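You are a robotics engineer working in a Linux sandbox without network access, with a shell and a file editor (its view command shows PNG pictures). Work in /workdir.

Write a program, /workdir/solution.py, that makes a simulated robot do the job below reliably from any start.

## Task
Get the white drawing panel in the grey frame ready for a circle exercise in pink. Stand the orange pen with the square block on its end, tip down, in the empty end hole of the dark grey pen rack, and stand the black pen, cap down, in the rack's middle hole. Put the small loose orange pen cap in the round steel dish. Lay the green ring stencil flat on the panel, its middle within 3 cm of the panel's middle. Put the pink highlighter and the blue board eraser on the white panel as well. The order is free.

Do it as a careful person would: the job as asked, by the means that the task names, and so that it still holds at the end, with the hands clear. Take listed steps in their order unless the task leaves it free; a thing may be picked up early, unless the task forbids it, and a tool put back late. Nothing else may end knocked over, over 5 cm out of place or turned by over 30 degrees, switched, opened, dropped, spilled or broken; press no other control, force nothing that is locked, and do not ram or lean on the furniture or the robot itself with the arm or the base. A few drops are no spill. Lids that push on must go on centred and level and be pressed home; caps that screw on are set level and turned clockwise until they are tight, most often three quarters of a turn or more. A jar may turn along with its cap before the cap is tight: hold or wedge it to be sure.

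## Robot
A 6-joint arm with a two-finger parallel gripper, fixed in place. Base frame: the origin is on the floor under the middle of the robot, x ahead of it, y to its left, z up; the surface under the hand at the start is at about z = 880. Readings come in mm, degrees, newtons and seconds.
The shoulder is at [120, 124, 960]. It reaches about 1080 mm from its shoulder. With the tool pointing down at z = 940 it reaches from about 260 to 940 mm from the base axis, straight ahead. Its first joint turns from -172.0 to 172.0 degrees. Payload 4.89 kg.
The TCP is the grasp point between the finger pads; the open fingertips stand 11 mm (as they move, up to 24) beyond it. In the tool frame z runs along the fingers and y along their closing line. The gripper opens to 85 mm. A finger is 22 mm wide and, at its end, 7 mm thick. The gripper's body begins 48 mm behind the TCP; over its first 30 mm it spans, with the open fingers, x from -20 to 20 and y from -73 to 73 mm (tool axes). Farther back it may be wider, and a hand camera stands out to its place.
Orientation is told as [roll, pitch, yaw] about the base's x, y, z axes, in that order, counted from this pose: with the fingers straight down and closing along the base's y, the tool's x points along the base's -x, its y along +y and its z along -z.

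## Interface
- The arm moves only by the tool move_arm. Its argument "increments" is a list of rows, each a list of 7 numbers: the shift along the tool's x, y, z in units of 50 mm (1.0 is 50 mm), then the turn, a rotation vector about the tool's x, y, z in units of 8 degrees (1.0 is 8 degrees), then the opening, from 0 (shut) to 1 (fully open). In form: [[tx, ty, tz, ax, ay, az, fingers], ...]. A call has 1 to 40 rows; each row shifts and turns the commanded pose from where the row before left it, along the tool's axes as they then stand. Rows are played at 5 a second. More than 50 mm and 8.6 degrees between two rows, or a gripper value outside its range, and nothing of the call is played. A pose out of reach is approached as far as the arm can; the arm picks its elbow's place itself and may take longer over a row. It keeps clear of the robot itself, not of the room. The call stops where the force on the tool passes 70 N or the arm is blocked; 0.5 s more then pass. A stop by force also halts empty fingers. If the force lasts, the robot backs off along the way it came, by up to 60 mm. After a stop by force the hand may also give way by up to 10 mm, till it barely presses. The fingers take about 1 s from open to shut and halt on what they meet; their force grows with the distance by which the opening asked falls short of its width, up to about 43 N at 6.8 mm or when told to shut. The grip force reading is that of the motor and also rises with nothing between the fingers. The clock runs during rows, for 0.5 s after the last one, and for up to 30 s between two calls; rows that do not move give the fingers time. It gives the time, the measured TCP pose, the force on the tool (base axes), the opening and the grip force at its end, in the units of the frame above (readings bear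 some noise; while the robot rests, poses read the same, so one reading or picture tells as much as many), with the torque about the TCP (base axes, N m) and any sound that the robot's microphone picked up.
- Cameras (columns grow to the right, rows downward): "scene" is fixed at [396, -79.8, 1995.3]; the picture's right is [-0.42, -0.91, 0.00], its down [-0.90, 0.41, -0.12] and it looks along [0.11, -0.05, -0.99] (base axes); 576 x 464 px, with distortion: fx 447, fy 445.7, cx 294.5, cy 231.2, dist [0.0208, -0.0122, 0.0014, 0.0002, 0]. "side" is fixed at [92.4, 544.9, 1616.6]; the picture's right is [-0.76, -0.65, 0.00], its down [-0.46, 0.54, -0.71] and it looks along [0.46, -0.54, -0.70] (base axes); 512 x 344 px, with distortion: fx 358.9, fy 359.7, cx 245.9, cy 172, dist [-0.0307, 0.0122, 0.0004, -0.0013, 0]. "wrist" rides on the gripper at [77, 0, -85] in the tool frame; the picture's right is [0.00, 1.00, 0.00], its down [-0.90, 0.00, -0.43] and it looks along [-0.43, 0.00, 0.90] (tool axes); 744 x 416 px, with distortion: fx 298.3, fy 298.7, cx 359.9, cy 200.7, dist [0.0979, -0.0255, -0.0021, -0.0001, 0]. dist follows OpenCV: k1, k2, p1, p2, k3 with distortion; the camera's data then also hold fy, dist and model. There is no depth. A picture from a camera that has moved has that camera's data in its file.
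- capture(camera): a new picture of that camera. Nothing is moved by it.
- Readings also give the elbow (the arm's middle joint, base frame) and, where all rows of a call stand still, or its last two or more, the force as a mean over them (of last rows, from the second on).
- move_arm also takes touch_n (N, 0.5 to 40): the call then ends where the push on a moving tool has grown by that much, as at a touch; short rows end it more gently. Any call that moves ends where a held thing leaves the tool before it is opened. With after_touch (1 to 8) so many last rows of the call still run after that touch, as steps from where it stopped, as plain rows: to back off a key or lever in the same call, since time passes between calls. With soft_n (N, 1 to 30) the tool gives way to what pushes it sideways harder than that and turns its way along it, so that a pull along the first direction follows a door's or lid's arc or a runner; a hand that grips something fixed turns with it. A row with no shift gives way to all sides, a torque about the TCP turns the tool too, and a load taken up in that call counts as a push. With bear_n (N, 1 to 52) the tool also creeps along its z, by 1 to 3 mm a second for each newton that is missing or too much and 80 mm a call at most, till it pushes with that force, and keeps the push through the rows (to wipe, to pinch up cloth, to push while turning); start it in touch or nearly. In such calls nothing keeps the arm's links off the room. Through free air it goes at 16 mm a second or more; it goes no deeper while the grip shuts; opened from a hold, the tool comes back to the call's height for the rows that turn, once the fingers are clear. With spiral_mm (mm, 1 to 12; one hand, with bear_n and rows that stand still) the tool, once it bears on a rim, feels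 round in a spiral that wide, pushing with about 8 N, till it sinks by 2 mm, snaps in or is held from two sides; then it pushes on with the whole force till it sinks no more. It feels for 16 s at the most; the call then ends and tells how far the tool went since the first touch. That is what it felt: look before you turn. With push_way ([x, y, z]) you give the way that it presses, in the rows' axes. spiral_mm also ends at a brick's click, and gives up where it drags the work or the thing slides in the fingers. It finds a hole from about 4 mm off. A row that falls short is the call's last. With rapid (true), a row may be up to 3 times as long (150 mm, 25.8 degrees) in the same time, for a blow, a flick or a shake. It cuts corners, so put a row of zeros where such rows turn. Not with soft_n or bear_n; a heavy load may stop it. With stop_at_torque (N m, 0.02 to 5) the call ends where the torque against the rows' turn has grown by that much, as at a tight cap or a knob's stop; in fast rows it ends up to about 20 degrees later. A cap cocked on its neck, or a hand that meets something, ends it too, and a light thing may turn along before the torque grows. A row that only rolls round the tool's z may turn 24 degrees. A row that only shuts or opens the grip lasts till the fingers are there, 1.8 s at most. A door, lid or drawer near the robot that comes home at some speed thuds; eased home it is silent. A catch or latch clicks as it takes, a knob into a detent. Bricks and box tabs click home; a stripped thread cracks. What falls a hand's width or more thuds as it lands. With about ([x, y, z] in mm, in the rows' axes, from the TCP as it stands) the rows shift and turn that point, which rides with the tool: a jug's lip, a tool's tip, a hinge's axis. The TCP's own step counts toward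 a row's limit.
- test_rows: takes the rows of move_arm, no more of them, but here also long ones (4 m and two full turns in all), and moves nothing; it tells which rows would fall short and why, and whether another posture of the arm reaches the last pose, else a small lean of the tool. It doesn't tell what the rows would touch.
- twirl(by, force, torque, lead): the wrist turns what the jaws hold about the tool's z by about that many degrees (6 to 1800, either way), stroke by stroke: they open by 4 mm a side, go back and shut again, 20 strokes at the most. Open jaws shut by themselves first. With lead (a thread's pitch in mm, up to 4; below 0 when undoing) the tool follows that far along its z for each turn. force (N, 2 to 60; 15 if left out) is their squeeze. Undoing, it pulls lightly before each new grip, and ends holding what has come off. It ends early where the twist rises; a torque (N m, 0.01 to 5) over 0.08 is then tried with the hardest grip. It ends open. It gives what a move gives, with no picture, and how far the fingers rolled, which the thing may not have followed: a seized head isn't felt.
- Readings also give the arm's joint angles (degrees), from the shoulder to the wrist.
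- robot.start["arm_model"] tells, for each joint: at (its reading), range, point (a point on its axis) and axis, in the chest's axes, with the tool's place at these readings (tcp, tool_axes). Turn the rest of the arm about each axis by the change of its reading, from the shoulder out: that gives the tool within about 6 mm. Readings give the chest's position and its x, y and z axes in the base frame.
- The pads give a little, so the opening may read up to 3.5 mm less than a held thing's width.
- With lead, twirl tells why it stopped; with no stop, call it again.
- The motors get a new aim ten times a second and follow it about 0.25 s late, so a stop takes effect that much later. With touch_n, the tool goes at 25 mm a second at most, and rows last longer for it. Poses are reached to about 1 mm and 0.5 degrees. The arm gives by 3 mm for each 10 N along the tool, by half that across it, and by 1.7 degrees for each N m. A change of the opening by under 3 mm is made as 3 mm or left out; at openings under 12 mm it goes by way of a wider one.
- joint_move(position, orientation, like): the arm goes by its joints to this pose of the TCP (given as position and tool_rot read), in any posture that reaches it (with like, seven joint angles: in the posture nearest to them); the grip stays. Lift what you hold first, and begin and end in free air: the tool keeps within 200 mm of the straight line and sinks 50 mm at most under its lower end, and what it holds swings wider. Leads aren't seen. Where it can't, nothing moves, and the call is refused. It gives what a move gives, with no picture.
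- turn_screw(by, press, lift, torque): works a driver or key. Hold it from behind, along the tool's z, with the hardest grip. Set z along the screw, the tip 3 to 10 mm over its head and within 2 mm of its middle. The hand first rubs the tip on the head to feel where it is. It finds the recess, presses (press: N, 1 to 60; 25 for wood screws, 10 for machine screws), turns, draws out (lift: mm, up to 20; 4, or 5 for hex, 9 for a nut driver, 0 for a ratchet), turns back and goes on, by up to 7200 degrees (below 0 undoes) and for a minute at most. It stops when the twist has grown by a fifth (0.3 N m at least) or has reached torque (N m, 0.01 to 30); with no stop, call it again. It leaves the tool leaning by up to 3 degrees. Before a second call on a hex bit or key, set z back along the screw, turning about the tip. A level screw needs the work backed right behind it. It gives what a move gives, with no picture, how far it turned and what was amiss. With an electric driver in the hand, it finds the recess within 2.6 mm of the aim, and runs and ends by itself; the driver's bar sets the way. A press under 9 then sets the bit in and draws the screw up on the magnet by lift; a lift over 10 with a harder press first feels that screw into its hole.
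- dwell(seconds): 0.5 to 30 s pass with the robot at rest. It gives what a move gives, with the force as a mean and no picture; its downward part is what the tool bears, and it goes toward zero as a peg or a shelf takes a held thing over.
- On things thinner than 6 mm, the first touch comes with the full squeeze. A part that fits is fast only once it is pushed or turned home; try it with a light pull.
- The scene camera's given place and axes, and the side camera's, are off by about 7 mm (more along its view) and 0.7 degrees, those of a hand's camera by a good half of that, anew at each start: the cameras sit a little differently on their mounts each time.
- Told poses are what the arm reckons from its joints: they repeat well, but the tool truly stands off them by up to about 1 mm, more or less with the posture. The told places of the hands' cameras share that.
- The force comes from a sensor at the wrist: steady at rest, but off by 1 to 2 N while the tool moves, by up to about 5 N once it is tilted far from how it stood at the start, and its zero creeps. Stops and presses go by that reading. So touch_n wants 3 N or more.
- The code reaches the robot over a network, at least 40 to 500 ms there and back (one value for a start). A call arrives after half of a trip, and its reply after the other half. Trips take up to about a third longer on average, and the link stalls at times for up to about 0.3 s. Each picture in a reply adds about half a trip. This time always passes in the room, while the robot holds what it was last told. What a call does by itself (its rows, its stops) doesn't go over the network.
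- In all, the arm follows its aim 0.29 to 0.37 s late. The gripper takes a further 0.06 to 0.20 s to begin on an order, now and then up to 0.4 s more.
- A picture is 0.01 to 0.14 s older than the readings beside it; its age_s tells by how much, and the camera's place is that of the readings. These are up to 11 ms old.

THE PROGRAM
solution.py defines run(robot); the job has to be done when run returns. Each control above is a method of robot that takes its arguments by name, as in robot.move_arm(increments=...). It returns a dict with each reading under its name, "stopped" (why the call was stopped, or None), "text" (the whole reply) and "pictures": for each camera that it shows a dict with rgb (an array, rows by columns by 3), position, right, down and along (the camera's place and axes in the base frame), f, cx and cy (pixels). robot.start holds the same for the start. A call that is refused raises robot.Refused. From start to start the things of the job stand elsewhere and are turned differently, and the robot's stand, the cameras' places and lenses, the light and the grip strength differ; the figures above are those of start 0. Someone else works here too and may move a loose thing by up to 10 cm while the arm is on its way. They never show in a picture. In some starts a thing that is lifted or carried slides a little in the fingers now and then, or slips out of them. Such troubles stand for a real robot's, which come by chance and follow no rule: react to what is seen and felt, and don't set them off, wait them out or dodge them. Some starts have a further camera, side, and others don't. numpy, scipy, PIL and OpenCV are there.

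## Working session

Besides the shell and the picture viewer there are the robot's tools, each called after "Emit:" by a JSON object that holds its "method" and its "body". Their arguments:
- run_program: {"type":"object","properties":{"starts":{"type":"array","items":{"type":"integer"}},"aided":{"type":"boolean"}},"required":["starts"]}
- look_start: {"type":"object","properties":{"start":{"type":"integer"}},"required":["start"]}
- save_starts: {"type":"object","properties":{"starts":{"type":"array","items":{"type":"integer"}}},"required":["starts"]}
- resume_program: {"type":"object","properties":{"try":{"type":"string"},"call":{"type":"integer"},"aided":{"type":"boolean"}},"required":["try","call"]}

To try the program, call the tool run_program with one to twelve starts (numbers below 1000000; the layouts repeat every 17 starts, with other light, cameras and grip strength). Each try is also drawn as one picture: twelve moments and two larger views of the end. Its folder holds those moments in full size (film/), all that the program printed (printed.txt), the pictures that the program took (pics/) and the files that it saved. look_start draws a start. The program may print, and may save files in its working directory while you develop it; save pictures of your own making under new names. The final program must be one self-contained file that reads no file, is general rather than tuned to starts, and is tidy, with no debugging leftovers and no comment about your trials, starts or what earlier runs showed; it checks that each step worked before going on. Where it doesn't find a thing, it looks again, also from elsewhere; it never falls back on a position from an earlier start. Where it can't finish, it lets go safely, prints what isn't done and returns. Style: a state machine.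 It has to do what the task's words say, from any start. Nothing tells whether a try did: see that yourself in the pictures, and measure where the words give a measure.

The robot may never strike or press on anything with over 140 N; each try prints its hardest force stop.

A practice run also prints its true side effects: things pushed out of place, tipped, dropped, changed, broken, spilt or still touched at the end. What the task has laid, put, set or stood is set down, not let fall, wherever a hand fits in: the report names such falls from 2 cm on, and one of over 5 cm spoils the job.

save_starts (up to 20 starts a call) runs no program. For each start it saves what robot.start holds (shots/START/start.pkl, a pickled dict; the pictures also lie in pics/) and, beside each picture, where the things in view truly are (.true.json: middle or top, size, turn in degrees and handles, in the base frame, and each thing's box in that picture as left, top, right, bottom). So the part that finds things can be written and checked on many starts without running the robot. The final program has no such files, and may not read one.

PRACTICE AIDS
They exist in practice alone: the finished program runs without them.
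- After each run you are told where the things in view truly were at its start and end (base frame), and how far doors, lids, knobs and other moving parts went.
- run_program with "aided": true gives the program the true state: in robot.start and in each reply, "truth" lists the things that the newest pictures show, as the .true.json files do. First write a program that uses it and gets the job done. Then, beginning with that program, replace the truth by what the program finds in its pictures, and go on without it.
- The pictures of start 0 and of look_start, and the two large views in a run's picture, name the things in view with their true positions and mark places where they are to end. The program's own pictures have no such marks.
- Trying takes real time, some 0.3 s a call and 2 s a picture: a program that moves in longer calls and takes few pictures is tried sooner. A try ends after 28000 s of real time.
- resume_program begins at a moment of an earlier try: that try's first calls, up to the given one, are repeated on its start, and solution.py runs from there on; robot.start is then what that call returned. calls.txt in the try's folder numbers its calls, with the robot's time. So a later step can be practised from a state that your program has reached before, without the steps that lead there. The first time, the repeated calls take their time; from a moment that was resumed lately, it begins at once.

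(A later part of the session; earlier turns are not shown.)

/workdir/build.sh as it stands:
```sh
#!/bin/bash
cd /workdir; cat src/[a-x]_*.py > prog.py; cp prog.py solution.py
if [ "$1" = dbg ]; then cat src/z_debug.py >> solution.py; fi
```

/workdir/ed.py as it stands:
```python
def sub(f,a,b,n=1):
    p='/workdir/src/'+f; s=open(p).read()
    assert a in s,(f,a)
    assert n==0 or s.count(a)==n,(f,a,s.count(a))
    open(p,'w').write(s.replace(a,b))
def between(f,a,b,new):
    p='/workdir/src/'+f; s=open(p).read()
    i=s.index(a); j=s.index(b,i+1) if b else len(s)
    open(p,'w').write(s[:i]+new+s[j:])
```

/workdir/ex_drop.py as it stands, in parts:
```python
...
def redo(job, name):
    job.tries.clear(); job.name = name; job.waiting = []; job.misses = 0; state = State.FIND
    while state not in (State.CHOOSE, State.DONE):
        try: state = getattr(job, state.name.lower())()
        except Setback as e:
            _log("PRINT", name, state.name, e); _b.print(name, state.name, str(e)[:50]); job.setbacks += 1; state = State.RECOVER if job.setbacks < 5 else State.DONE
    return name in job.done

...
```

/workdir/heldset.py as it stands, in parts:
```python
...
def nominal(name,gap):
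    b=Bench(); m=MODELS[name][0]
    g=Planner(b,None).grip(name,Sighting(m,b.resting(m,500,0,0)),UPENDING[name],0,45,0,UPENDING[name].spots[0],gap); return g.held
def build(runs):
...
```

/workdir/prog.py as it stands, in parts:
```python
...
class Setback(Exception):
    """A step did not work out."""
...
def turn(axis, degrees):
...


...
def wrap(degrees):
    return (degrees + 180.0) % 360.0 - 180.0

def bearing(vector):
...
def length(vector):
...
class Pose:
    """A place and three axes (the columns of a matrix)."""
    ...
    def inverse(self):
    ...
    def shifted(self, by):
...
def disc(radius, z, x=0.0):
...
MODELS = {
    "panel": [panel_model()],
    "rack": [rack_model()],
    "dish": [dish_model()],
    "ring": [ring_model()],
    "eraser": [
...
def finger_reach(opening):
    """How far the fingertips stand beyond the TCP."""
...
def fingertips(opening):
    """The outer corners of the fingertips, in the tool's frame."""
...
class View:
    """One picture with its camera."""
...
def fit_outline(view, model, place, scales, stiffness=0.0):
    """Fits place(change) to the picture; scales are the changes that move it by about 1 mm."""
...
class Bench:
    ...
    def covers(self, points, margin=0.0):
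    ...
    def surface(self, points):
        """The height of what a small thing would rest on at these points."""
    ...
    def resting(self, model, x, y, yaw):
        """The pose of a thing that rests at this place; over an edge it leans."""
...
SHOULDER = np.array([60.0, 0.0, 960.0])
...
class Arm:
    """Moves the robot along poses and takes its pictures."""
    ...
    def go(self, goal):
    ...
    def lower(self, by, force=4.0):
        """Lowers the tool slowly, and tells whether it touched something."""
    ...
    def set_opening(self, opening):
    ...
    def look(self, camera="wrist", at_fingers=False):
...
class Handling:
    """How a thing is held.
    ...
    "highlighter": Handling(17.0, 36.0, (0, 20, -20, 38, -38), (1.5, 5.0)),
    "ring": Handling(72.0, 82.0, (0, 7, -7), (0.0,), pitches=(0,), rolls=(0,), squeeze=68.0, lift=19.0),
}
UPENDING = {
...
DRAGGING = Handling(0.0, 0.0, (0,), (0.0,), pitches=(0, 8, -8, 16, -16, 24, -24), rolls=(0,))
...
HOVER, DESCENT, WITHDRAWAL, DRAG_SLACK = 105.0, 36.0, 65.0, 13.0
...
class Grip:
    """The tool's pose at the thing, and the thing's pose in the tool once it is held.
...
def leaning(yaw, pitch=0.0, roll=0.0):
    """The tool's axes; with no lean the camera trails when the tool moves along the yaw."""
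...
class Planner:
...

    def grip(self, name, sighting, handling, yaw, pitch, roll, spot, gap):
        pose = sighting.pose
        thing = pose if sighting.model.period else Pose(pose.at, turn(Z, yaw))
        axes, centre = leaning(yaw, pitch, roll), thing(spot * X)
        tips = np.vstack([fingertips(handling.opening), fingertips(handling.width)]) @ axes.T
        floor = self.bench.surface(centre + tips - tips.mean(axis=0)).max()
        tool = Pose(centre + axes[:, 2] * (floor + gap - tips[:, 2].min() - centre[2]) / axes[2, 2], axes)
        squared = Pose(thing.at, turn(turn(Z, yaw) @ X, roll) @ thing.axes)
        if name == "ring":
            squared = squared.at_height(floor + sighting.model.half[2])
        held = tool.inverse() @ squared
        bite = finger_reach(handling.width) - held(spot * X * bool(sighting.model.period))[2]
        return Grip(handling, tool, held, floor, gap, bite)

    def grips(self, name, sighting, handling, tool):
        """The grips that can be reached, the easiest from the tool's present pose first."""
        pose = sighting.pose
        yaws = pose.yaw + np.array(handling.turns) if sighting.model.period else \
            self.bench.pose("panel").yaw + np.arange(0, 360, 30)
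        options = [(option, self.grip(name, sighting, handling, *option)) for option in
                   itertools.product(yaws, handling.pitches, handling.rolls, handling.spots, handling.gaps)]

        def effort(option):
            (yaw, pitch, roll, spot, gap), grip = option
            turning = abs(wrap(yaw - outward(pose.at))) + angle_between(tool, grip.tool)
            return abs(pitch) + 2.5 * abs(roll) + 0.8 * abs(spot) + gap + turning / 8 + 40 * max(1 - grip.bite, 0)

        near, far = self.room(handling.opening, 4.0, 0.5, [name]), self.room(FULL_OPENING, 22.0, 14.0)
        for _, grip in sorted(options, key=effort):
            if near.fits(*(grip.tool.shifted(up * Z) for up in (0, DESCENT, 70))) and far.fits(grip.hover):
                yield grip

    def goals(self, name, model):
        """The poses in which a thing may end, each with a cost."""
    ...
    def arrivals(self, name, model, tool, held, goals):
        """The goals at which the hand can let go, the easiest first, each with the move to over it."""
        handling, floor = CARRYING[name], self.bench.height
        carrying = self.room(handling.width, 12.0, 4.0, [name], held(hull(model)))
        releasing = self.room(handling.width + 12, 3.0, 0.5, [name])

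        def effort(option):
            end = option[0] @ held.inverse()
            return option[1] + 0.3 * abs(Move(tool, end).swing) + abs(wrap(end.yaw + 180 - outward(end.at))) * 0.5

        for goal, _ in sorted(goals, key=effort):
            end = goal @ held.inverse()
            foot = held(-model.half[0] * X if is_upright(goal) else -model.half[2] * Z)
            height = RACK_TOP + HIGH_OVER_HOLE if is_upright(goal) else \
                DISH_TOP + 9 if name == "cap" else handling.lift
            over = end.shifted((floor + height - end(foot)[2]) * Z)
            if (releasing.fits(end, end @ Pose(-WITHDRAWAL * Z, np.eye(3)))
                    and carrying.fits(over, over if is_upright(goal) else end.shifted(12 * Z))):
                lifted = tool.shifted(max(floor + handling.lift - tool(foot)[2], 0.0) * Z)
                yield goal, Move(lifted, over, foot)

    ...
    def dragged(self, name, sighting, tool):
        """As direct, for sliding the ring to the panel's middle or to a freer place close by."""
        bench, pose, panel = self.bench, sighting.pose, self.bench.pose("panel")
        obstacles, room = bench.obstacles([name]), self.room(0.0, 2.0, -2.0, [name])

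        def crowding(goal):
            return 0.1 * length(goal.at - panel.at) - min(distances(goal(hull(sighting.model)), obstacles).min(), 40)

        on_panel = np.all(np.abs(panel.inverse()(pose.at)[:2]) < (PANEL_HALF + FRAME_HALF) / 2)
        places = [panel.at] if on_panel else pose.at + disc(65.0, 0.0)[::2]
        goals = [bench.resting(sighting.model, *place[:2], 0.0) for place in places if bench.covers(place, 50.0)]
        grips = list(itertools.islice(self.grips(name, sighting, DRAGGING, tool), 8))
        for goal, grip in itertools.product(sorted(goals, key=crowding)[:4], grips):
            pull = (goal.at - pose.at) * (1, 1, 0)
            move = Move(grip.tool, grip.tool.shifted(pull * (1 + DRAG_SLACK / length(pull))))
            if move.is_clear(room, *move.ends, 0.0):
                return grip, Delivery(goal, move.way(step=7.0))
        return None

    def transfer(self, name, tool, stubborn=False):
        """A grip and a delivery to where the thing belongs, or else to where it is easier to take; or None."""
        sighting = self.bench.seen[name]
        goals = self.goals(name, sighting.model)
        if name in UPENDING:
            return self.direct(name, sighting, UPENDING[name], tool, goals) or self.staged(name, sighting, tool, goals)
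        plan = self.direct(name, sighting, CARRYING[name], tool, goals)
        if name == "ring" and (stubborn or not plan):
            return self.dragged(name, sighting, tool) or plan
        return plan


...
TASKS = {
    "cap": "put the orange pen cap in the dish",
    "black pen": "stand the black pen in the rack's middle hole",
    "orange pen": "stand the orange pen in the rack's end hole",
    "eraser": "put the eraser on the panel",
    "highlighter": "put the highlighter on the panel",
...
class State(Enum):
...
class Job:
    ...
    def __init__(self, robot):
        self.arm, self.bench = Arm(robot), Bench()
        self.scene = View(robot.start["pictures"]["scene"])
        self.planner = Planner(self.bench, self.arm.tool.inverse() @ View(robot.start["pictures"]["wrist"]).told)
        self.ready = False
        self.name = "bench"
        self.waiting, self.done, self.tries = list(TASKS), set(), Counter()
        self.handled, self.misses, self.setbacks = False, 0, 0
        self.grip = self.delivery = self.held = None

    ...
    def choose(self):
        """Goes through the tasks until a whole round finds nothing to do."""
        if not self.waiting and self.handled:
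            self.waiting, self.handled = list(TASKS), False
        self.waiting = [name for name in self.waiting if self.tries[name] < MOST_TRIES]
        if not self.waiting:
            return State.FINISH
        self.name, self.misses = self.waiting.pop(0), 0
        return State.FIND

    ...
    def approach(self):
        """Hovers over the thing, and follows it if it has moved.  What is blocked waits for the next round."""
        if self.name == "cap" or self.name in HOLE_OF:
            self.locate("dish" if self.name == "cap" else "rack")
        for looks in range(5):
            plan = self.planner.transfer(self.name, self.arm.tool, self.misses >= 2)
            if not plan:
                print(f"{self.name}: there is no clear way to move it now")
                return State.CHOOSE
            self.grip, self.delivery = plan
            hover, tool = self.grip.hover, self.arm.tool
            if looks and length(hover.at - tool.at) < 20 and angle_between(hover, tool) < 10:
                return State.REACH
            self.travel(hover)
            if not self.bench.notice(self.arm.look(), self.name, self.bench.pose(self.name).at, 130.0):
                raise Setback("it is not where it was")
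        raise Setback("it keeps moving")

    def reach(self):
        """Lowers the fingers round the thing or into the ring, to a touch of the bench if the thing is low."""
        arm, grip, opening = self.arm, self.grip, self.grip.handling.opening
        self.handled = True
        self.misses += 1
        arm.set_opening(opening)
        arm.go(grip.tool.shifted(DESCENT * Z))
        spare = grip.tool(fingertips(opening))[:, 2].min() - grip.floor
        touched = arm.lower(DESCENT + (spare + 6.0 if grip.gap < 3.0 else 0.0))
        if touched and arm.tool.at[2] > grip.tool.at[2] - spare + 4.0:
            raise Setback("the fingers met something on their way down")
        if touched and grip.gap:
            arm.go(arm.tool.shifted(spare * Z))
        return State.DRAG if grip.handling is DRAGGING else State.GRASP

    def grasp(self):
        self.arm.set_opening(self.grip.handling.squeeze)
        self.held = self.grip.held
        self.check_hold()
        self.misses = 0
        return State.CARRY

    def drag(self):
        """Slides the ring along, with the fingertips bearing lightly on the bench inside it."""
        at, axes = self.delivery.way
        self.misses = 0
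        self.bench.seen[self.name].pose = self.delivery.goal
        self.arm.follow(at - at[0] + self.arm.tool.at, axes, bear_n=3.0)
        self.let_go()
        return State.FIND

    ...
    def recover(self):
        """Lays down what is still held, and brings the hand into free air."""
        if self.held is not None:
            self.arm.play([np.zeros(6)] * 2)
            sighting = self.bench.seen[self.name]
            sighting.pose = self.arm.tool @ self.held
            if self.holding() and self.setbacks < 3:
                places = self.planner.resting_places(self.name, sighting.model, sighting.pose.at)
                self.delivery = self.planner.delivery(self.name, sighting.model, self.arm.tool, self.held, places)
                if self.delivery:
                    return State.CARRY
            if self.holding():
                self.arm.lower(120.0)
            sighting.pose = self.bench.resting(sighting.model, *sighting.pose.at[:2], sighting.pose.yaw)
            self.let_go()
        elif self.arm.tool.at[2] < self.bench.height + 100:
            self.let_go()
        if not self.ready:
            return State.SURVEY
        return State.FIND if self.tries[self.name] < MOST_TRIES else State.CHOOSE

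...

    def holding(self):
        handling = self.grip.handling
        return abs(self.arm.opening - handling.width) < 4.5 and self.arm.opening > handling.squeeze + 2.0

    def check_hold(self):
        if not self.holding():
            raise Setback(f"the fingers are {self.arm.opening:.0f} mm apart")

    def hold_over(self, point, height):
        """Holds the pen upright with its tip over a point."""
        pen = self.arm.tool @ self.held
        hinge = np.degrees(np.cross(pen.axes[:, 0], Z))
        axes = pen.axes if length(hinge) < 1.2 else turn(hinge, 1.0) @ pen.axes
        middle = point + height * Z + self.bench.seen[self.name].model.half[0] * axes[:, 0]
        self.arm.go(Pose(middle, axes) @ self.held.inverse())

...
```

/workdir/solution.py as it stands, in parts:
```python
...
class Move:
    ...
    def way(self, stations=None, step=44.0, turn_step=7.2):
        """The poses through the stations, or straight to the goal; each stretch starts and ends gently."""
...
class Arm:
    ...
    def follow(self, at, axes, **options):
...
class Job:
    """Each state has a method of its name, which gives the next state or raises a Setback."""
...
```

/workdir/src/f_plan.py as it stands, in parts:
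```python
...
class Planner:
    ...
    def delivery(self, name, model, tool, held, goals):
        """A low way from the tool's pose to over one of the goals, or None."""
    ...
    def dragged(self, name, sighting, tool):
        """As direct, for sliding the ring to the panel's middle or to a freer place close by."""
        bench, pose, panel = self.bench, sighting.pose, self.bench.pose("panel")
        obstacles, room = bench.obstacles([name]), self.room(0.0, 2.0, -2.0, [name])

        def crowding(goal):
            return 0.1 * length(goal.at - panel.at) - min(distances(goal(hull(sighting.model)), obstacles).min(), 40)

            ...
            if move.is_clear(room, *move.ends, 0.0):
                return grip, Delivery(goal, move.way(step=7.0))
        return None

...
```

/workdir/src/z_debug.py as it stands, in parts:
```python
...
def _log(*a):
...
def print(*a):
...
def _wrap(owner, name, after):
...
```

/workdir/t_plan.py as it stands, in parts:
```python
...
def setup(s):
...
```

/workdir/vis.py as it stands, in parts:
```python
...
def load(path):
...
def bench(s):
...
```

```bash
cd /workdir; for r in runs/021*; do echo $r; sort -k2,2 -s $r/log.txt | cut -c1-130; done
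```

```text
runs/021_start0
held a71.0u3    z=892.5/896.2 o=71.6 g=1.2 Fz=2.8 dt=1.8 end: o=71.6 g=1.2
held a71.0u3    z=893.3/895.8 o=71.9 g=2.4 Fz=4.0 dt=1.9 end: o=71.9 g=2.9
held a71.0u3    z=892.7/896.0 o=71.6 g=2.7 Fz=5.4 dt=1.9 end: o=71.6 g=2.5
held b71.0u3.6  z=892.9/896.0 o=71.9 g=3.3 Fz=3.1 dt=1.7 end: o=71.9 g=3.6
held b71.0u3.6  z=892.5/896.1 o=71.6 g=1.2 Fz=3.6 dt=1.7 end: o=71.6 g=1.1
held b71.0u3.6  z=892.7/895.8 o=71.9 g=1.2 Fz=3.5 dt=1.9 end: o=71.9 g=0.8
LOST c71.5u3.6  z=892.3/895.7 o=71.9 g=0.6 Fz=3.0 dt=1.9 end: o=71.9 g=0.2
held c71.5u3.6  z=893.2/895.9 o=71.9 g=2.6 Fz=2.9 dt=1.9 end: o=71.9 g=1.9
held c71.5u3.6  z=893.3/895.8 o=71.9 g=4.6 Fz=3.0 dt=1.9 end: o=71.9 g=4.5
LOST d70.5u3    z=892.0/896.3 o=71.9 g=2.5 Fz=3.9 dt=1.9 end: o=70.8 g=0.0
LOST@1.0 d70.5u3    z=892.2/896.6 o=71.6 g=39.3 Fz=5.6 dt=2.1
LOST@2.8 d70.5u3
runs/021_start12
held a71.0u3    z=892.1/895.8 o=72.0 g=0.8 Fz=3.1 dt=1.8 end: o=72.0 g=1.0
LOST a71.0u3    z=893.8/895.6 o=72.4 g=1.4 Fz=4.0 dt=6.4 end: o=71.6 g=0.1
held a71.0u3    z=891.8/895.5 o=72.0 g=1.4 Fz=3.5 dt=2.0 end: o=71.6 g=0.9
LOST a71.0u3    z=893.8/895.3 o=72.4 g=1.4 Fz=4.0 dt=6.4 end: o=71.6 g=0.1
held a71.0u3    z=891.8/895.6 o=72.0 g=1.8 Fz=3.5 dt=2.0 end: o=71.6 g=0.6
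LOST a71.0u3    z=893.9/895.5 o=72.0 g=1.5 Fz=4.1 dt=6.4 end: o=71.6 g=0.1
held b71.0u3.6  z=891.4/895.7 o=71.6 g=1.9 Fz=3.2 dt=2.0 end: o=71.6 g=1.5
held b71.0u3.6  z=894.1/895.5 o=72.0 g=1.6 Fz=3.2 dt=2.0 end: o=72.0 g=1.6
held b71.0u3.6  z=893.6/895.6 o=72.0 g=1.0 Fz=3.0 dt=2.0 end: o=71.6 g=0.2
LOST b71.0u3.6  z=890.6/895.6 o=72.0 g=0.6 Fz=2.8 dt=6.3 end: o=71.6 g=0.0
held b71.0u3.6  z=891.8/895.8 o=72.0 g=1.4 Fz=2.8 dt=1.9 end: o=72.0 g=1.2
held b71.0u3.6  z=891.8/895.8 o=72.0 g=1.0 Fz=3.0 dt=1.7 end: o=71.6 g=0.1
held c71.5u3.6  z=891.1/895.8 o=71.6 g=0.6 Fz=3.1 dt=1.9 end: o=71.6 g=0.4
LOST c71.5u3.6  z=893.8/895.4 o=72.0 g=1.6 Fz=3.2 dt=2.0 end: o=71.2 g=0.0
LOST c71.5u3.6  z=894.0/895.4 o=72.4 g=0.8 Fz=2.6 dt=6.4 end: o=72.0 g=0.1
held c71.5u3.6  z=894.4/895.7 o=72.4 g=0.6 Fz=3.4 dt=1.7 end: o=72.0 g=0.1
LOST c71.5u3.6  z=891.4/896.3 o=72.4 g=1.0 Fz=3.0 dt=1.9 end: o=72.0 g=0.0
held c71.5u3.6  z=894.2/895.8 o=72.0 g=1.2 Fz=3.2 dt=1.8 end: o=72.0 g=0.4
held d70.5u3    z=894.5/895.4 o=72.0 g=2.0 Fz=3.9 dt=6.4 end: o=72.0 g=1.5
LOST@5.5 d70.5u3    z=893.8/895.6 o=72.0 g=3.3 Fz=3.7 dt=6.4
held d70.5u3    z=894.0/895.6 o=72.0 g=3.0 Fz=4.0 dt=6.4 end: o=72.0 g=3.0
held d70.5u3    z=891.7/895.9 o=71.6 g=1.4 Fz=3.5 dt=2.0 end: o=70.8 g=0.1
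LOST@2.1 d70.5u3    z=894.4/895.7 o=72.0 g=2.6 Fz=4.6 dt=6.4
held d70.5u3    z=891.4/895.6 o=72.0 g=3.2 Fz=4.0 dt=1.8 end: o=72.0 g=3.1
runs/021_start4
held a71.0u3    z=892.6/896.3 o=71.6 g=1.4 Fz=2.0 dt=2.1 end: o=71.6 g=1.7
LOST@2.4 a71.0u3
held a71.0u3    z=893.0/896.2 o=71.6 g=2.0 Fz=4.0 dt=1.9 end: o=71.6 g=1.9
held a71.0u3    z=893.0/896.2 o=71.9 g=4.0 Fz=4.9 dt=2.0 end: o=71.9 g=2.8
held a71.0u3    z=893.2/896.3 o=71.6 g=0.2 Fz=3.8 dt=2.0 end: o=71.6 g=0.5
held a71.0u3    z=893.5/896.5 o=71.9 g=1.7 Fz=3.6 dt=2.0 end: o=71.9 g=0.9
held b71.0u3.6  z=893.3/896.3 o=71.6 g=2.8 Fz=2.7 dt=2.1 end: o=71.6 g=2.5
held b71.0u3.6  z=893.3/896.5 o=71.6 g=1.2 Fz=4.0 dt=1.9 end: o=71.6 g=1.2
held b71.0u3.6  z=893.2/896.4 o=71.6 g=2.9 Fz=2.6 dt=1.9 end: o=71.6 g=2.7
held b71.0u3.6  z=893.2/896.6 o=71.9 g=2.8 Fz=3.0 dt=1.8 end: o=71.9 g=2.6
held b71.0u3.6  z=893.1/896.1 o=71.9 g=0.8 Fz=3.1 dt=1.8 end: o=71.9 g=1.1
held b71.0u3.6  z=893.5/896.3 o=71.6 g=1.7 Fz=2.8 dt=2.1 end: o=71.6 g=1.7
LOST c71.5u3.6  z=894.1/896.2 o=71.9 g=0.2 Fz=3.1 dt=2.0 end: o=71.9 g=0.0
LOST c71.5u3.6  z=893.2/896.3 o=71.9 g=0.6 Fz=2.5 dt=1.9 end: o=71.9 g=0.0
held c71.5u3.6  z=893.2/896.3 o=71.9 g=4.3 Fz=2.7 dt=1.8 end: o=71.9 g=4.7
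LOST c71.5u3.6  z=892.6/896.0 o=71.9 g=0.5 Fz=3.4 dt=6.5 end: o=71.9 g=0.1
LOST c71.5u3.6  z=893.5/896.1 o=71.9 g=0.7 Fz=2.5 dt=1.8 end: o=71.9 g=0.0
LOST c71.5u3.6  z=893.7/896.1 o=71.9 g=0.3 Fz=2.9 dt=2.0 end: o=71.9 g=0.0
LOST@2.8 d70.5u3
LOST@2.8 d70.5u3
LOST@2.9 d70.5u3
held d70.5u3    z=893.5/896.5 o=71.6 g=3.8 Fz=5.0 dt=2.1 end: o=71.6 g=3.9
LOST@2.9 d70.5u3
LOST@2.6 d70.5u3
```

```bash
cd /workdir && export OMP_NUM_THREADS=1 OPENBLAS_NUM_THREADS=1 && python - <<'E'
from ed import *
f='f_plan.py'
sub(f,'''    "ring": Handling(72.0, 82.0, (0, 7, -7), (0.0,), pitches=(0,), rolls=(0,), squeeze=68.0, lift=19.0),
''','''    # The ring is so thin that it pops out of a firm pinch.
    "ring": Handling(72.0, 80.0, (0, 7, -7), (0.0,), pitches=(0,), rolls=(0,), squeeze=71.0, lift=19.0),
''')
between(f,"    def grip(self","    def grips(self",'''    def grip(self, sighting, handling, yaw, pitch, roll, spot, gap):
        pose, is_round, heading = sighting.pose, not sighting.model.period, turn(Z, yaw) @ X
        axes, centre = leaning(yaw, pitch, roll), pose.at + spot * (heading if is_round else pose.axes[:, 0])
        tips = np.vstack([fingertips(handling.opening), fingertips(handling.width)]) @ axes.T
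        floor = self.bench.surface(centre + tips - tips.mean(axis=0)).max()
        tool = Pose(centre + axes[:, 2] * (floor + gap - tips[:, 2].min() - centre[2]) / axes[2, 2], axes)
        held = tool.inverse() @ Pose(pose.at, turn(heading, roll) @ pose.axes)
        lower_side = tool.inverse()(centre)[2] + abs(held.axes[1, 2]) * handling.width / 2
        return Grip(handling, tool, held, floor, gap, finger_reach(handling.width) - lower_side)

''')
sub(f,"self.grip(name, sighting, handling, *option)","self.grip(sighting, handling, *option)")
sub(f,'''            end = goal @ held.inverse()
            foot =''','''            tips = (goal @ held.inverse())(fingertips(handling.width))
            goal = goal.shifted(max(np.max(self.bench.surface(tips) - tips[:, 2]), 0.0) * Z)
            end = goal @ held.inverse()
            foot =''')
between(f,"        on_panel = np.all(np.abs(panel.inverse()","            pull =",'''        goals = [bench.resting(sighting.model, *place[:2], 0.0)
                 for place in [panel.at, *(pose.at + disc(65.0, 0.0)[::2])] if bench.covers(place, 50.0)]
        grips = list(itertools.islice(self.grips(name, sighting, DRAGGING, tool), 8))
        for goal, grip in itertools.product([goals[0], *sorted(goals[1:], key=crowding)[:4]], grips):
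''')
sub(f,'(stubborn or not plan):','(stubborn or not plan or plan[0].bite < 0.5):')
f='g_job.py'
sub(f,"self.handled, self.misses, self.setbacks = False, 0, 0","self.handled, self.reached_at, self.setbacks = False, [], 0")
sub(f,"self.name, self.misses = self.waiting.pop(0), 0","self.name, self.reached_at = self.waiting.pop(0), []")
sub(f,'''        for looks in range(5):
            plan = self.planner.transfer(self.name, self.arm.tool, self.misses >= 2)
''','''        misses = sum(length(place - self.bench.pose(self.name).at) < 30 for place in self.reached_at)
        for looks in range(5):
            plan = self.planner.transfer(self.name, self.arm.tool, stubborn=misses % 4 == 3)
''')
between(f,'''        arm, grip, opening = self.arm''','''    def drag(self)''','''        arm, grip = self.arm, self.grip
        self.handled = True
        self.reached_at.append(self.bench.pose(self.name).at)
        arm.set_opening(grip.handling.opening)
        arm.go(grip.tool.shifted(DESCENT * Z))
        spare = grip.tool(fingertips(arm.opening))[:, 2].min() - grip.floor
        touched = arm.lower(DESCENT + (spare + 6.0 if grip.gap < 3.0 else 0.0))
        if touched and arm.tool.at[2] > grip.tool.at[2] - spare + 4.0:
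            raise Setback("the fingers met something on their way down")
        if grip.handling is DRAGGING:
            if not touched:
                raise Setback("the fingers did not reach the bench")
            return State.DRAG
        if touched and spare > 1.0:
            arm.go(arm.tool.shifted(spare * Z))
        return State.GRASP

    def grasp(self):
        self.arm.set_opening(self.grip.handling.squeeze)
        self.held = self.grip.held
        self.check_hold()
        return State.CARRY

''')
sub(f,"        self.misses = 0\n","")
between(f,"    def holding(self)","    def hold_over",'''    def holding(self):
        """The opening tells this, except for the lightly pinched ring, which is looked for."""
        arm, handling = self.arm, self.grip.handling
        if self.name != "ring":
            return abs(arm.opening - handling.width) < 4.5 and arm.opening > handling.squeeze + 2.0
        model, pose = MODELS["ring"][0], arm.tool @ self.held
        return fit_outline(arm.look(), model, lambda change: pose.shifted((*change, 0.0)), (1.0, 1.0)).fit > 0.55

    def check_hold(self):
        if not self.holding():
            raise Setback("it is not in the fingers")

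''')
sub(f,'''            if self.holding() and self.setbacks < 3:
''','''            holding = self.holding()
            if holding and self.setbacks < 3:
''')
sub(f,'''            if self.holding():
                self.arm.lower(120.0)
''','''            if holding:
                self.arm.lower(120.0)
''')
E
sed -i 's/job.misses = 0/job.reached_at = []/' ex_drop.py; sed -i 's/grip(name,Sighting/grip(Sighting/' heldset.py
cat >> src/z_debug.py <<'E'
_wrap(globals(), "fit_outline", lambda r, t, view, model, place, *a, **k: _log("   ring held fit", round(r.fit, 2), r.pose.at - place(np.zeros(2)).at) if "holding" in place.__qualname__ else None)
E
./build.sh; cat t_mc.py; cat > t_ringplan.py <<'E'
import time
from prog import *
import t_plan
E
cat t_plan.py
```

```text
from t_plan import *
import collections
rng=np.random.default_rng(int(sys.argv[1])); N=int(sys.argv[2]); names=sys.argv[3].split(',')
stat=collections.Counter(); tmax=0
for it in range(N):
    s=int(rng.integers(17)); b=setup(s); st=pickle.load(open(f'shots/{s}/start.pkl','rb'))
    class R: start=st
    tool=Arm(R).tool; P=Planner(b,tool.inverse()@View(st['pictures']['wrist']).told); pl=b.pose('panel')
    n=names[it%len(names)]; mv='dish' if n=='dish' else n; n='cap' if n=='dish' else n
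    for k in TASKS:
        if k==n: break
        b.seen[k].pose=min(P.goals(k,b.seen[k].model),key=lambda g:g[1])[0]
    m=b.seen[mv].model; p=b.pose(mv)
    for _ in range(200):
        d=turn(Z,rng.uniform(0,360))@X*rng.uniform(30,100); q=b.resting(m,*(p.at+d)[:2],p.yaw+rng.uniform(-40,40))
        pts=q(hull(m))
        if b.covers(pts,5).all() and distances(pts*(1,1,0)+(0,0,889),b.obstacles([mv])).min()>12: break
    else: continue
    b.seen[mv].pose=q
    t0=time.time(); res='ok'
    tool=Pose(SHOULDER+(480,0,230),leaning(0))
    for stage in range(2):
        vp=None
        for v in itertools.islice(P.viewpoints(b.pose(n).at,320,0,0),4):
            if P.travel(tool,v): vp=v; break
        if not vp: res='noview'; break
        r=P.transfer(n,vp)
        if not r: res='noplan'; break
        g,d=r
        if not P.travel(vp,g.hover): res='notravel'; break
        if not d.low: res='high'
        b.seen[n].pose=d.goal
        if b.in_place(n): break
        if res=='ok': res='staged'
    else: res='endless'
    stat[mv,res]+=1; tmax=max(tmax,time.time()-t0)
    if res not in('ok','staged'): print(s,mv,res,pl.inverse()(q.at),round(wrap(q.yaw-pl.yaw)),'base',q.at[:2],round(time.time()-t0,1),flush=True)
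print(sorted(stat.items()),round(tmax,1))
import pickle,sys,time,numpy as np
from prog import *
from vis import things,load,bench as bf
from tl import truth
np.set_printoptions(precision=0,suppress=True,linewidth=200)
def setup(s):
    b=Bench(); c,R=bf(s); yaw=bearing(R[:,0]); T={}
    for k in [s%17]+[k for k in range(100,140) if k%17==s%17]: T={**things(k),**T}
    b.note('panel',Sighting(MODELS['panel'][0],Pose(c+880*Z,R)))
    def put(n,p,y): m=MODELS[n][0]; b.note(n,Sighting(m,b.resting(m,p[0],p[1],y)))
    put('rack',c+R@[-258,-324,0],yaw+90); put('cap',c+R@[-258,-5,0],0); put('black pen',c+R@[-370,-96,0],yaw); put('orange pen',c+R@[11,93,0],yaw+17)
    for n in ('dish','ring','eraser','highlighter'): put(n,*T[n])
    return b
if __name__=='__main__':
  for s in map(int,sys.argv[1:]):
    b=setup(s); st=pickle.load(open(f'shots/{s}/start.pkl','rb'))
    class R: start=st
    tool=Arm(R).tool; P=Planner(b,tool.inverse()@View(st['pictures']['wrist']).told)
    print('==',s); tool=Pose(SHOULDER+(480,0,230),leaning(0))
    for n in ['cap','black pen','orange pen','orange pen','eraser','highlighter','ring']:
        t0=time.time()
        vp=next(P.viewpoints(b.pose(n).at,320,0,0),None); w=vp and P.travel(tool,vp)
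        if not w: print('  no view',n,vp); continue
        r=P.transfer(n,vp)
        if not r: print('  ',n,'NO PLAN',round(time.time()-t0,1)); continue
        g,d=r
        w2=P.travel(vp,g.hover)
        at,ax=d.way; lows=np.array([Pose(a,x)(g.held(hull(b.seen[n].model)))[:,2].min() for a,x in zip(at,ax)])-880
        e=Rotation.from_matrix(g.tool.axes@TOOL_DOWN).as_euler('yxz',degrees=True); end=d.goal@g.held.inverse()
        print(f'   {n:12s} rows {len(w[0])}/{w2 and len(w2[0])}/{len(at)} lean {e} gap {g.gap} off {g.held.at[0]:.0f} h {np.median(lows):.0f}/{lows.max():.0f} goal {b.pose("panel").inverse()(d.goal.at)} yaw {wrap(bearing(end.axes[:,1])-90-b.pose("panel").yaw):.0f} t={time.time()-t0:.1f}')
        b.seen[n].pose=d.goal; tool=end@Pose(-WITHDRAWAL*Z,np.eye(3))
```

```bash
cd /workdir && export OMP_NUM_THREADS=1 OPENBLAS_NUM_THREADS=1 && cat > t_ringplan.py <<'E'
from t_plan import *
s=int(sys.argv[1]); b=setup(s); st=pickle.load(open(f'shots/{s}/start.pkl','rb'))
class R: start=st
tool=Arm(R).tool; P=Planner(b,tool.inverse()@View(st['pictures']['wrist']).told); pl=b.pose('panel')
for k in TASKS:
    if k=='ring': break
    b.seen[k].pose=min(P.goals(k,b.seen[k].model),key=lambda g:g[1])[0]
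m=MODELS['ring'][0]; tool=Pose(SHOULDER+(480,0,230),leaning(0))
def d(r):
    if not r: return 'NONE'
    g,dl=r; return f"{'drag' if g.handling is DRAGGING else 'pinch'} floor {g.floor-880:.0f} bite {g.bite:.1f} yaw {wrap(bearing(g.tool.axes[:,1])-90-pl.yaw):.0f} -> {pl.inverse()(dl.goal.at)}"
for x,y in [(x,0) for x in (-145,-135,-128,-122,-118,-115,-112,-109,-104,-95,-86,-82,-78,-74,-70,-62,-55,-40)]+[(-112,-160),(-120,-150),(-100,-165),(-100,-150),(-125,-175),(0,-175),(-50,-165),(-80,-130),(-60,-45),(-30,-45)]:
    b.seen['ring'].pose=b.resting(m,*pl((x,y,0))[:2],0); t0=time.time()
    print((x,y),f"z {b.pose('ring').at[2]-880:.1f}",d(P.transfer('ring',tool)),'|',d(P.transfer('ring',tool,True)),f'{time.time()-t0:.1f}')
E
python t_ringplan.py 12
```

```text
(-145, 0) z 1.0 pinch floor 0 bite 1.0 yaw 0 -> [0. 0. 6.] | drag floor 0 bite 1.0 yaw 0 -> [-191.   46.    1.] 1.0
(-135, 0) z 6.5 pinch floor 0 bite 6.5 yaw 0 -> [ 0.  0. 13.] | drag floor 0 bite 6.5 yaw 0 -> [-195.   25.    1.] 1.3
(-128, 0) z 7.1 pinch floor 0 bite 7.1 yaw 0 -> [ 0.  0. 14.] | drag floor 0 bite 7.1 yaw 0 -> [-188.   25.    1.] 1.0
(-122, 0) z 7.8 pinch floor 0 bite 7.8 yaw 0 -> [ 0.  0. 15.] | drag floor 0 bite 7.8 yaw 0 -> [-182.   25.    1.] 0.9
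(-118, 0) z 8.2 pinch floor 0 bite 8.2 yaw 0 -> [ 0.  0. 14.] | drag floor 0 bite 8.2 yaw 90 -> [-183.    0.    1.] 0.9
(-115, 0) z 8.7 pinch floor 0 bite 8.7 yaw 0 -> [ 0.  0. 14.] | drag floor 10 bite -2.9 yaw 0 -> [0. 0. 6.] 0.8
(-112, 0) z 9.2 drag floor 10 bite -2.3 yaw 0 -> [0. 0. 6.] | drag floor 10 bite -2.3 yaw 0 -> [0. 0. 6.] 1.0
(-109, 0) z 9.8 drag floor 10 bite -1.7 yaw 0 -> [0. 0. 6.] | drag floor 10 bite -1.7 yaw 0 -> [0. 0. 6.] 1.0
(-104, 0) z 11.0 pinch floor 10 bite 1.0 yaw 0 -> [0. 0. 6.] | drag floor 10 bite -0.5 yaw 0 -> [0. 0. 6.] 0.7
(-95, 0) z 11.0 pinch floor 10 bite 1.0 yaw 0 -> [0. 0. 6.] | drag floor 10 bite -0.5 yaw 0 -> [0. 0. 6.] 0.7
(-86, 0) z 11.0 pinch floor 10 bite 1.0 yaw 0 -> [0. 0. 6.] | drag floor 10 bite -0.5 yaw 0 -> [0. 0. 6.] 0.6
(-82, 0) z 10.4 pinch floor 5 bite 1.6 yaw 60 -> [ 0.  0. 16.] | drag floor 10 bite -1.1 yaw 0 -> [0. 0. 6.] 0.8
(-78, 0) z 10.1 pinch floor 5 bite 1.6 yaw 60 -> [ 0.  0. 15.] | drag floor 10 bite -1.4 yaw 0 -> [0. 0. 6.] 0.8
(-74, 0) z 9.8 pinch floor 5 bite 4.8 yaw 0 -> [ 0.  0. 10.] | drag floor 10 bite -1.7 yaw 0 -> [0. 0. 6.] 0.7
(-70, 0) z 9.6 pinch floor 5 bite 4.6 yaw 0 -> [ 0.  0. 10.] | drag floor 5 bite 1.6 yaw 0 -> [0. 0. 6.] 0.7
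(-62, 0) z 9.0 pinch floor 5 bite 4.0 yaw 0 -> [ 0.  0. 10.] | drag floor 5 bite 4.0 yaw 0 -> [0. 0. 6.] 0.6
(-55, 0) z 8.7 pinch floor 5 bite 3.7 yaw 0 -> [ 0.  0. 10.] | drag floor 5 bite 3.7 yaw 0 -> [0. 0. 6.] 0.6
(-40, 0) z 6.0 pinch floor 5 bite 1.0 yaw 0 -> [0. 0. 6.] | drag floor 5 bite 1.0 yaw 0 -> [0. 0. 6.] 0.6
(-112, -160) z 8.7 pinch floor 0 bite 6.7 yaw 30 -> [ 0.  0. 18.] | drag floor 10 bite -2.9 yaw 0 -> [-177. -160.    1.] 2.3
(-120, -150) z 7.8 pinch floor 0 bite 4.6 yaw 0 -> [ 0.  0. 17.] | drag floor 0 bite 7.8 yaw -90 -> [-185. -150.    1.] 1.3
(-100, -165) z 8.7 pinch floor 0 bite 5.4 yaw 30 -> [ 0.  0. 19.] | drag floor 10 bite -2.9 yaw -30 -> [-100. -230.    1.] 1.5
(-100, -150) z 11.0 pinch floor 10 bite 1.0 yaw 0 -> [0. 0. 6.] | drag floor 10 bite -0.5 yaw 0 -> [-165. -150.    1.] 1.1
(-125, -175) z 6.5 pinch floor 0 bite 2.6 yaw 0 -> [ 0.  0. 17.] | drag floor 0 bite 6.5 yaw 0 -> [-185. -150.    1.] 1.7
(0, -175) z 7.4 pinch floor 0 bite 7.4 yaw -90 -> [ 0.  0. 14.] | drag floor 0 bite 7.4 yaw 0 -> [ -25. -235.    1.] 1.7
(-50, -165) z 8.7 pinch floor 0 bite 8.7 yaw -90 -> [ 0.  0. 14.] | drag floor 10 bite -2.9 yaw -30 -> [ -50. -230.    1.] 1.9
(-80, -130) z 10.1 pinch floor 5 bite 1.2 yaw -60 -> [ 0.  0. 15.] | drag floor 10 bite -1.4 yaw 0 -> [-105.  -70.   11.] 1.9
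(-60, -45) z 8.9 drag floor 5 bite 3.9 yaw 0 -> [0. 0. 6.] | drag floor 5 bite 3.9 yaw 0 -> [0. 0. 6.] 0.8
(-30, -45) z 6.0 pinch floor 5 bite 1.0 yaw -60 -> [0. 0. 6.] | drag floor 5 bite 1.0 yaw 0 -> [0. 0. 6.] 0.8
```

```bash
cd /workdir && export OMP_NUM_THREADS=1 OPENBLAS_NUM_THREADS=1 && python - <<'E'
from ed import *
sub('f_plan.py','move.way(step=7.0)','move.way(step=4.0)')
E
cat > ex_slip.py <<'E'

_carry = Job.carry
def _slipping(job):
    todo = SLIPS.get(round(job.arm.robot.start["position"][0]), [])
    for item in todo:
        if item[0] == job.name:
            todo.remove(item); at, axes = job.delivery.way; k = max(int(item[1] * len(at)), 2)
            _log("EXP slip", item, k, len(at)); job.arm.follow(at[:k], axes[:k])
            asked = job.arm.asked; job.arm.set_opening(job.arm.opening + 8); job.arm.set_opening(asked)
            raise Setback("test slip")
    return _carry(job)
Job.carry = _slipping
E
./build.sh dbg; cat ex_drop.py ex_slip.py >> solution.py; cat >> solution.py <<'E'

CASES = {509: [("ring", -115, 5), ("ring", -111, 0), ("ring", -80, 0), ("ring", -112, -160)],
         430: [("ring", -120, 5), ("ring", -50, -165), ("ring", -100, -165), ("ring", -125, -175)]}
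SLIPS = {284: [("cap", 0.5), ("black pen", 0.6), ("orange pen", 0.25), ("highlighter", 0.7), ("eraser", 0.5)],
         604: [("cap", 0.7), ("black pen", 0.35), ("orange pen", 0.6)],
         525: [("black pen", 0.8), ("orange pen", 0.8)]}
E
```

```text
(no output)
```

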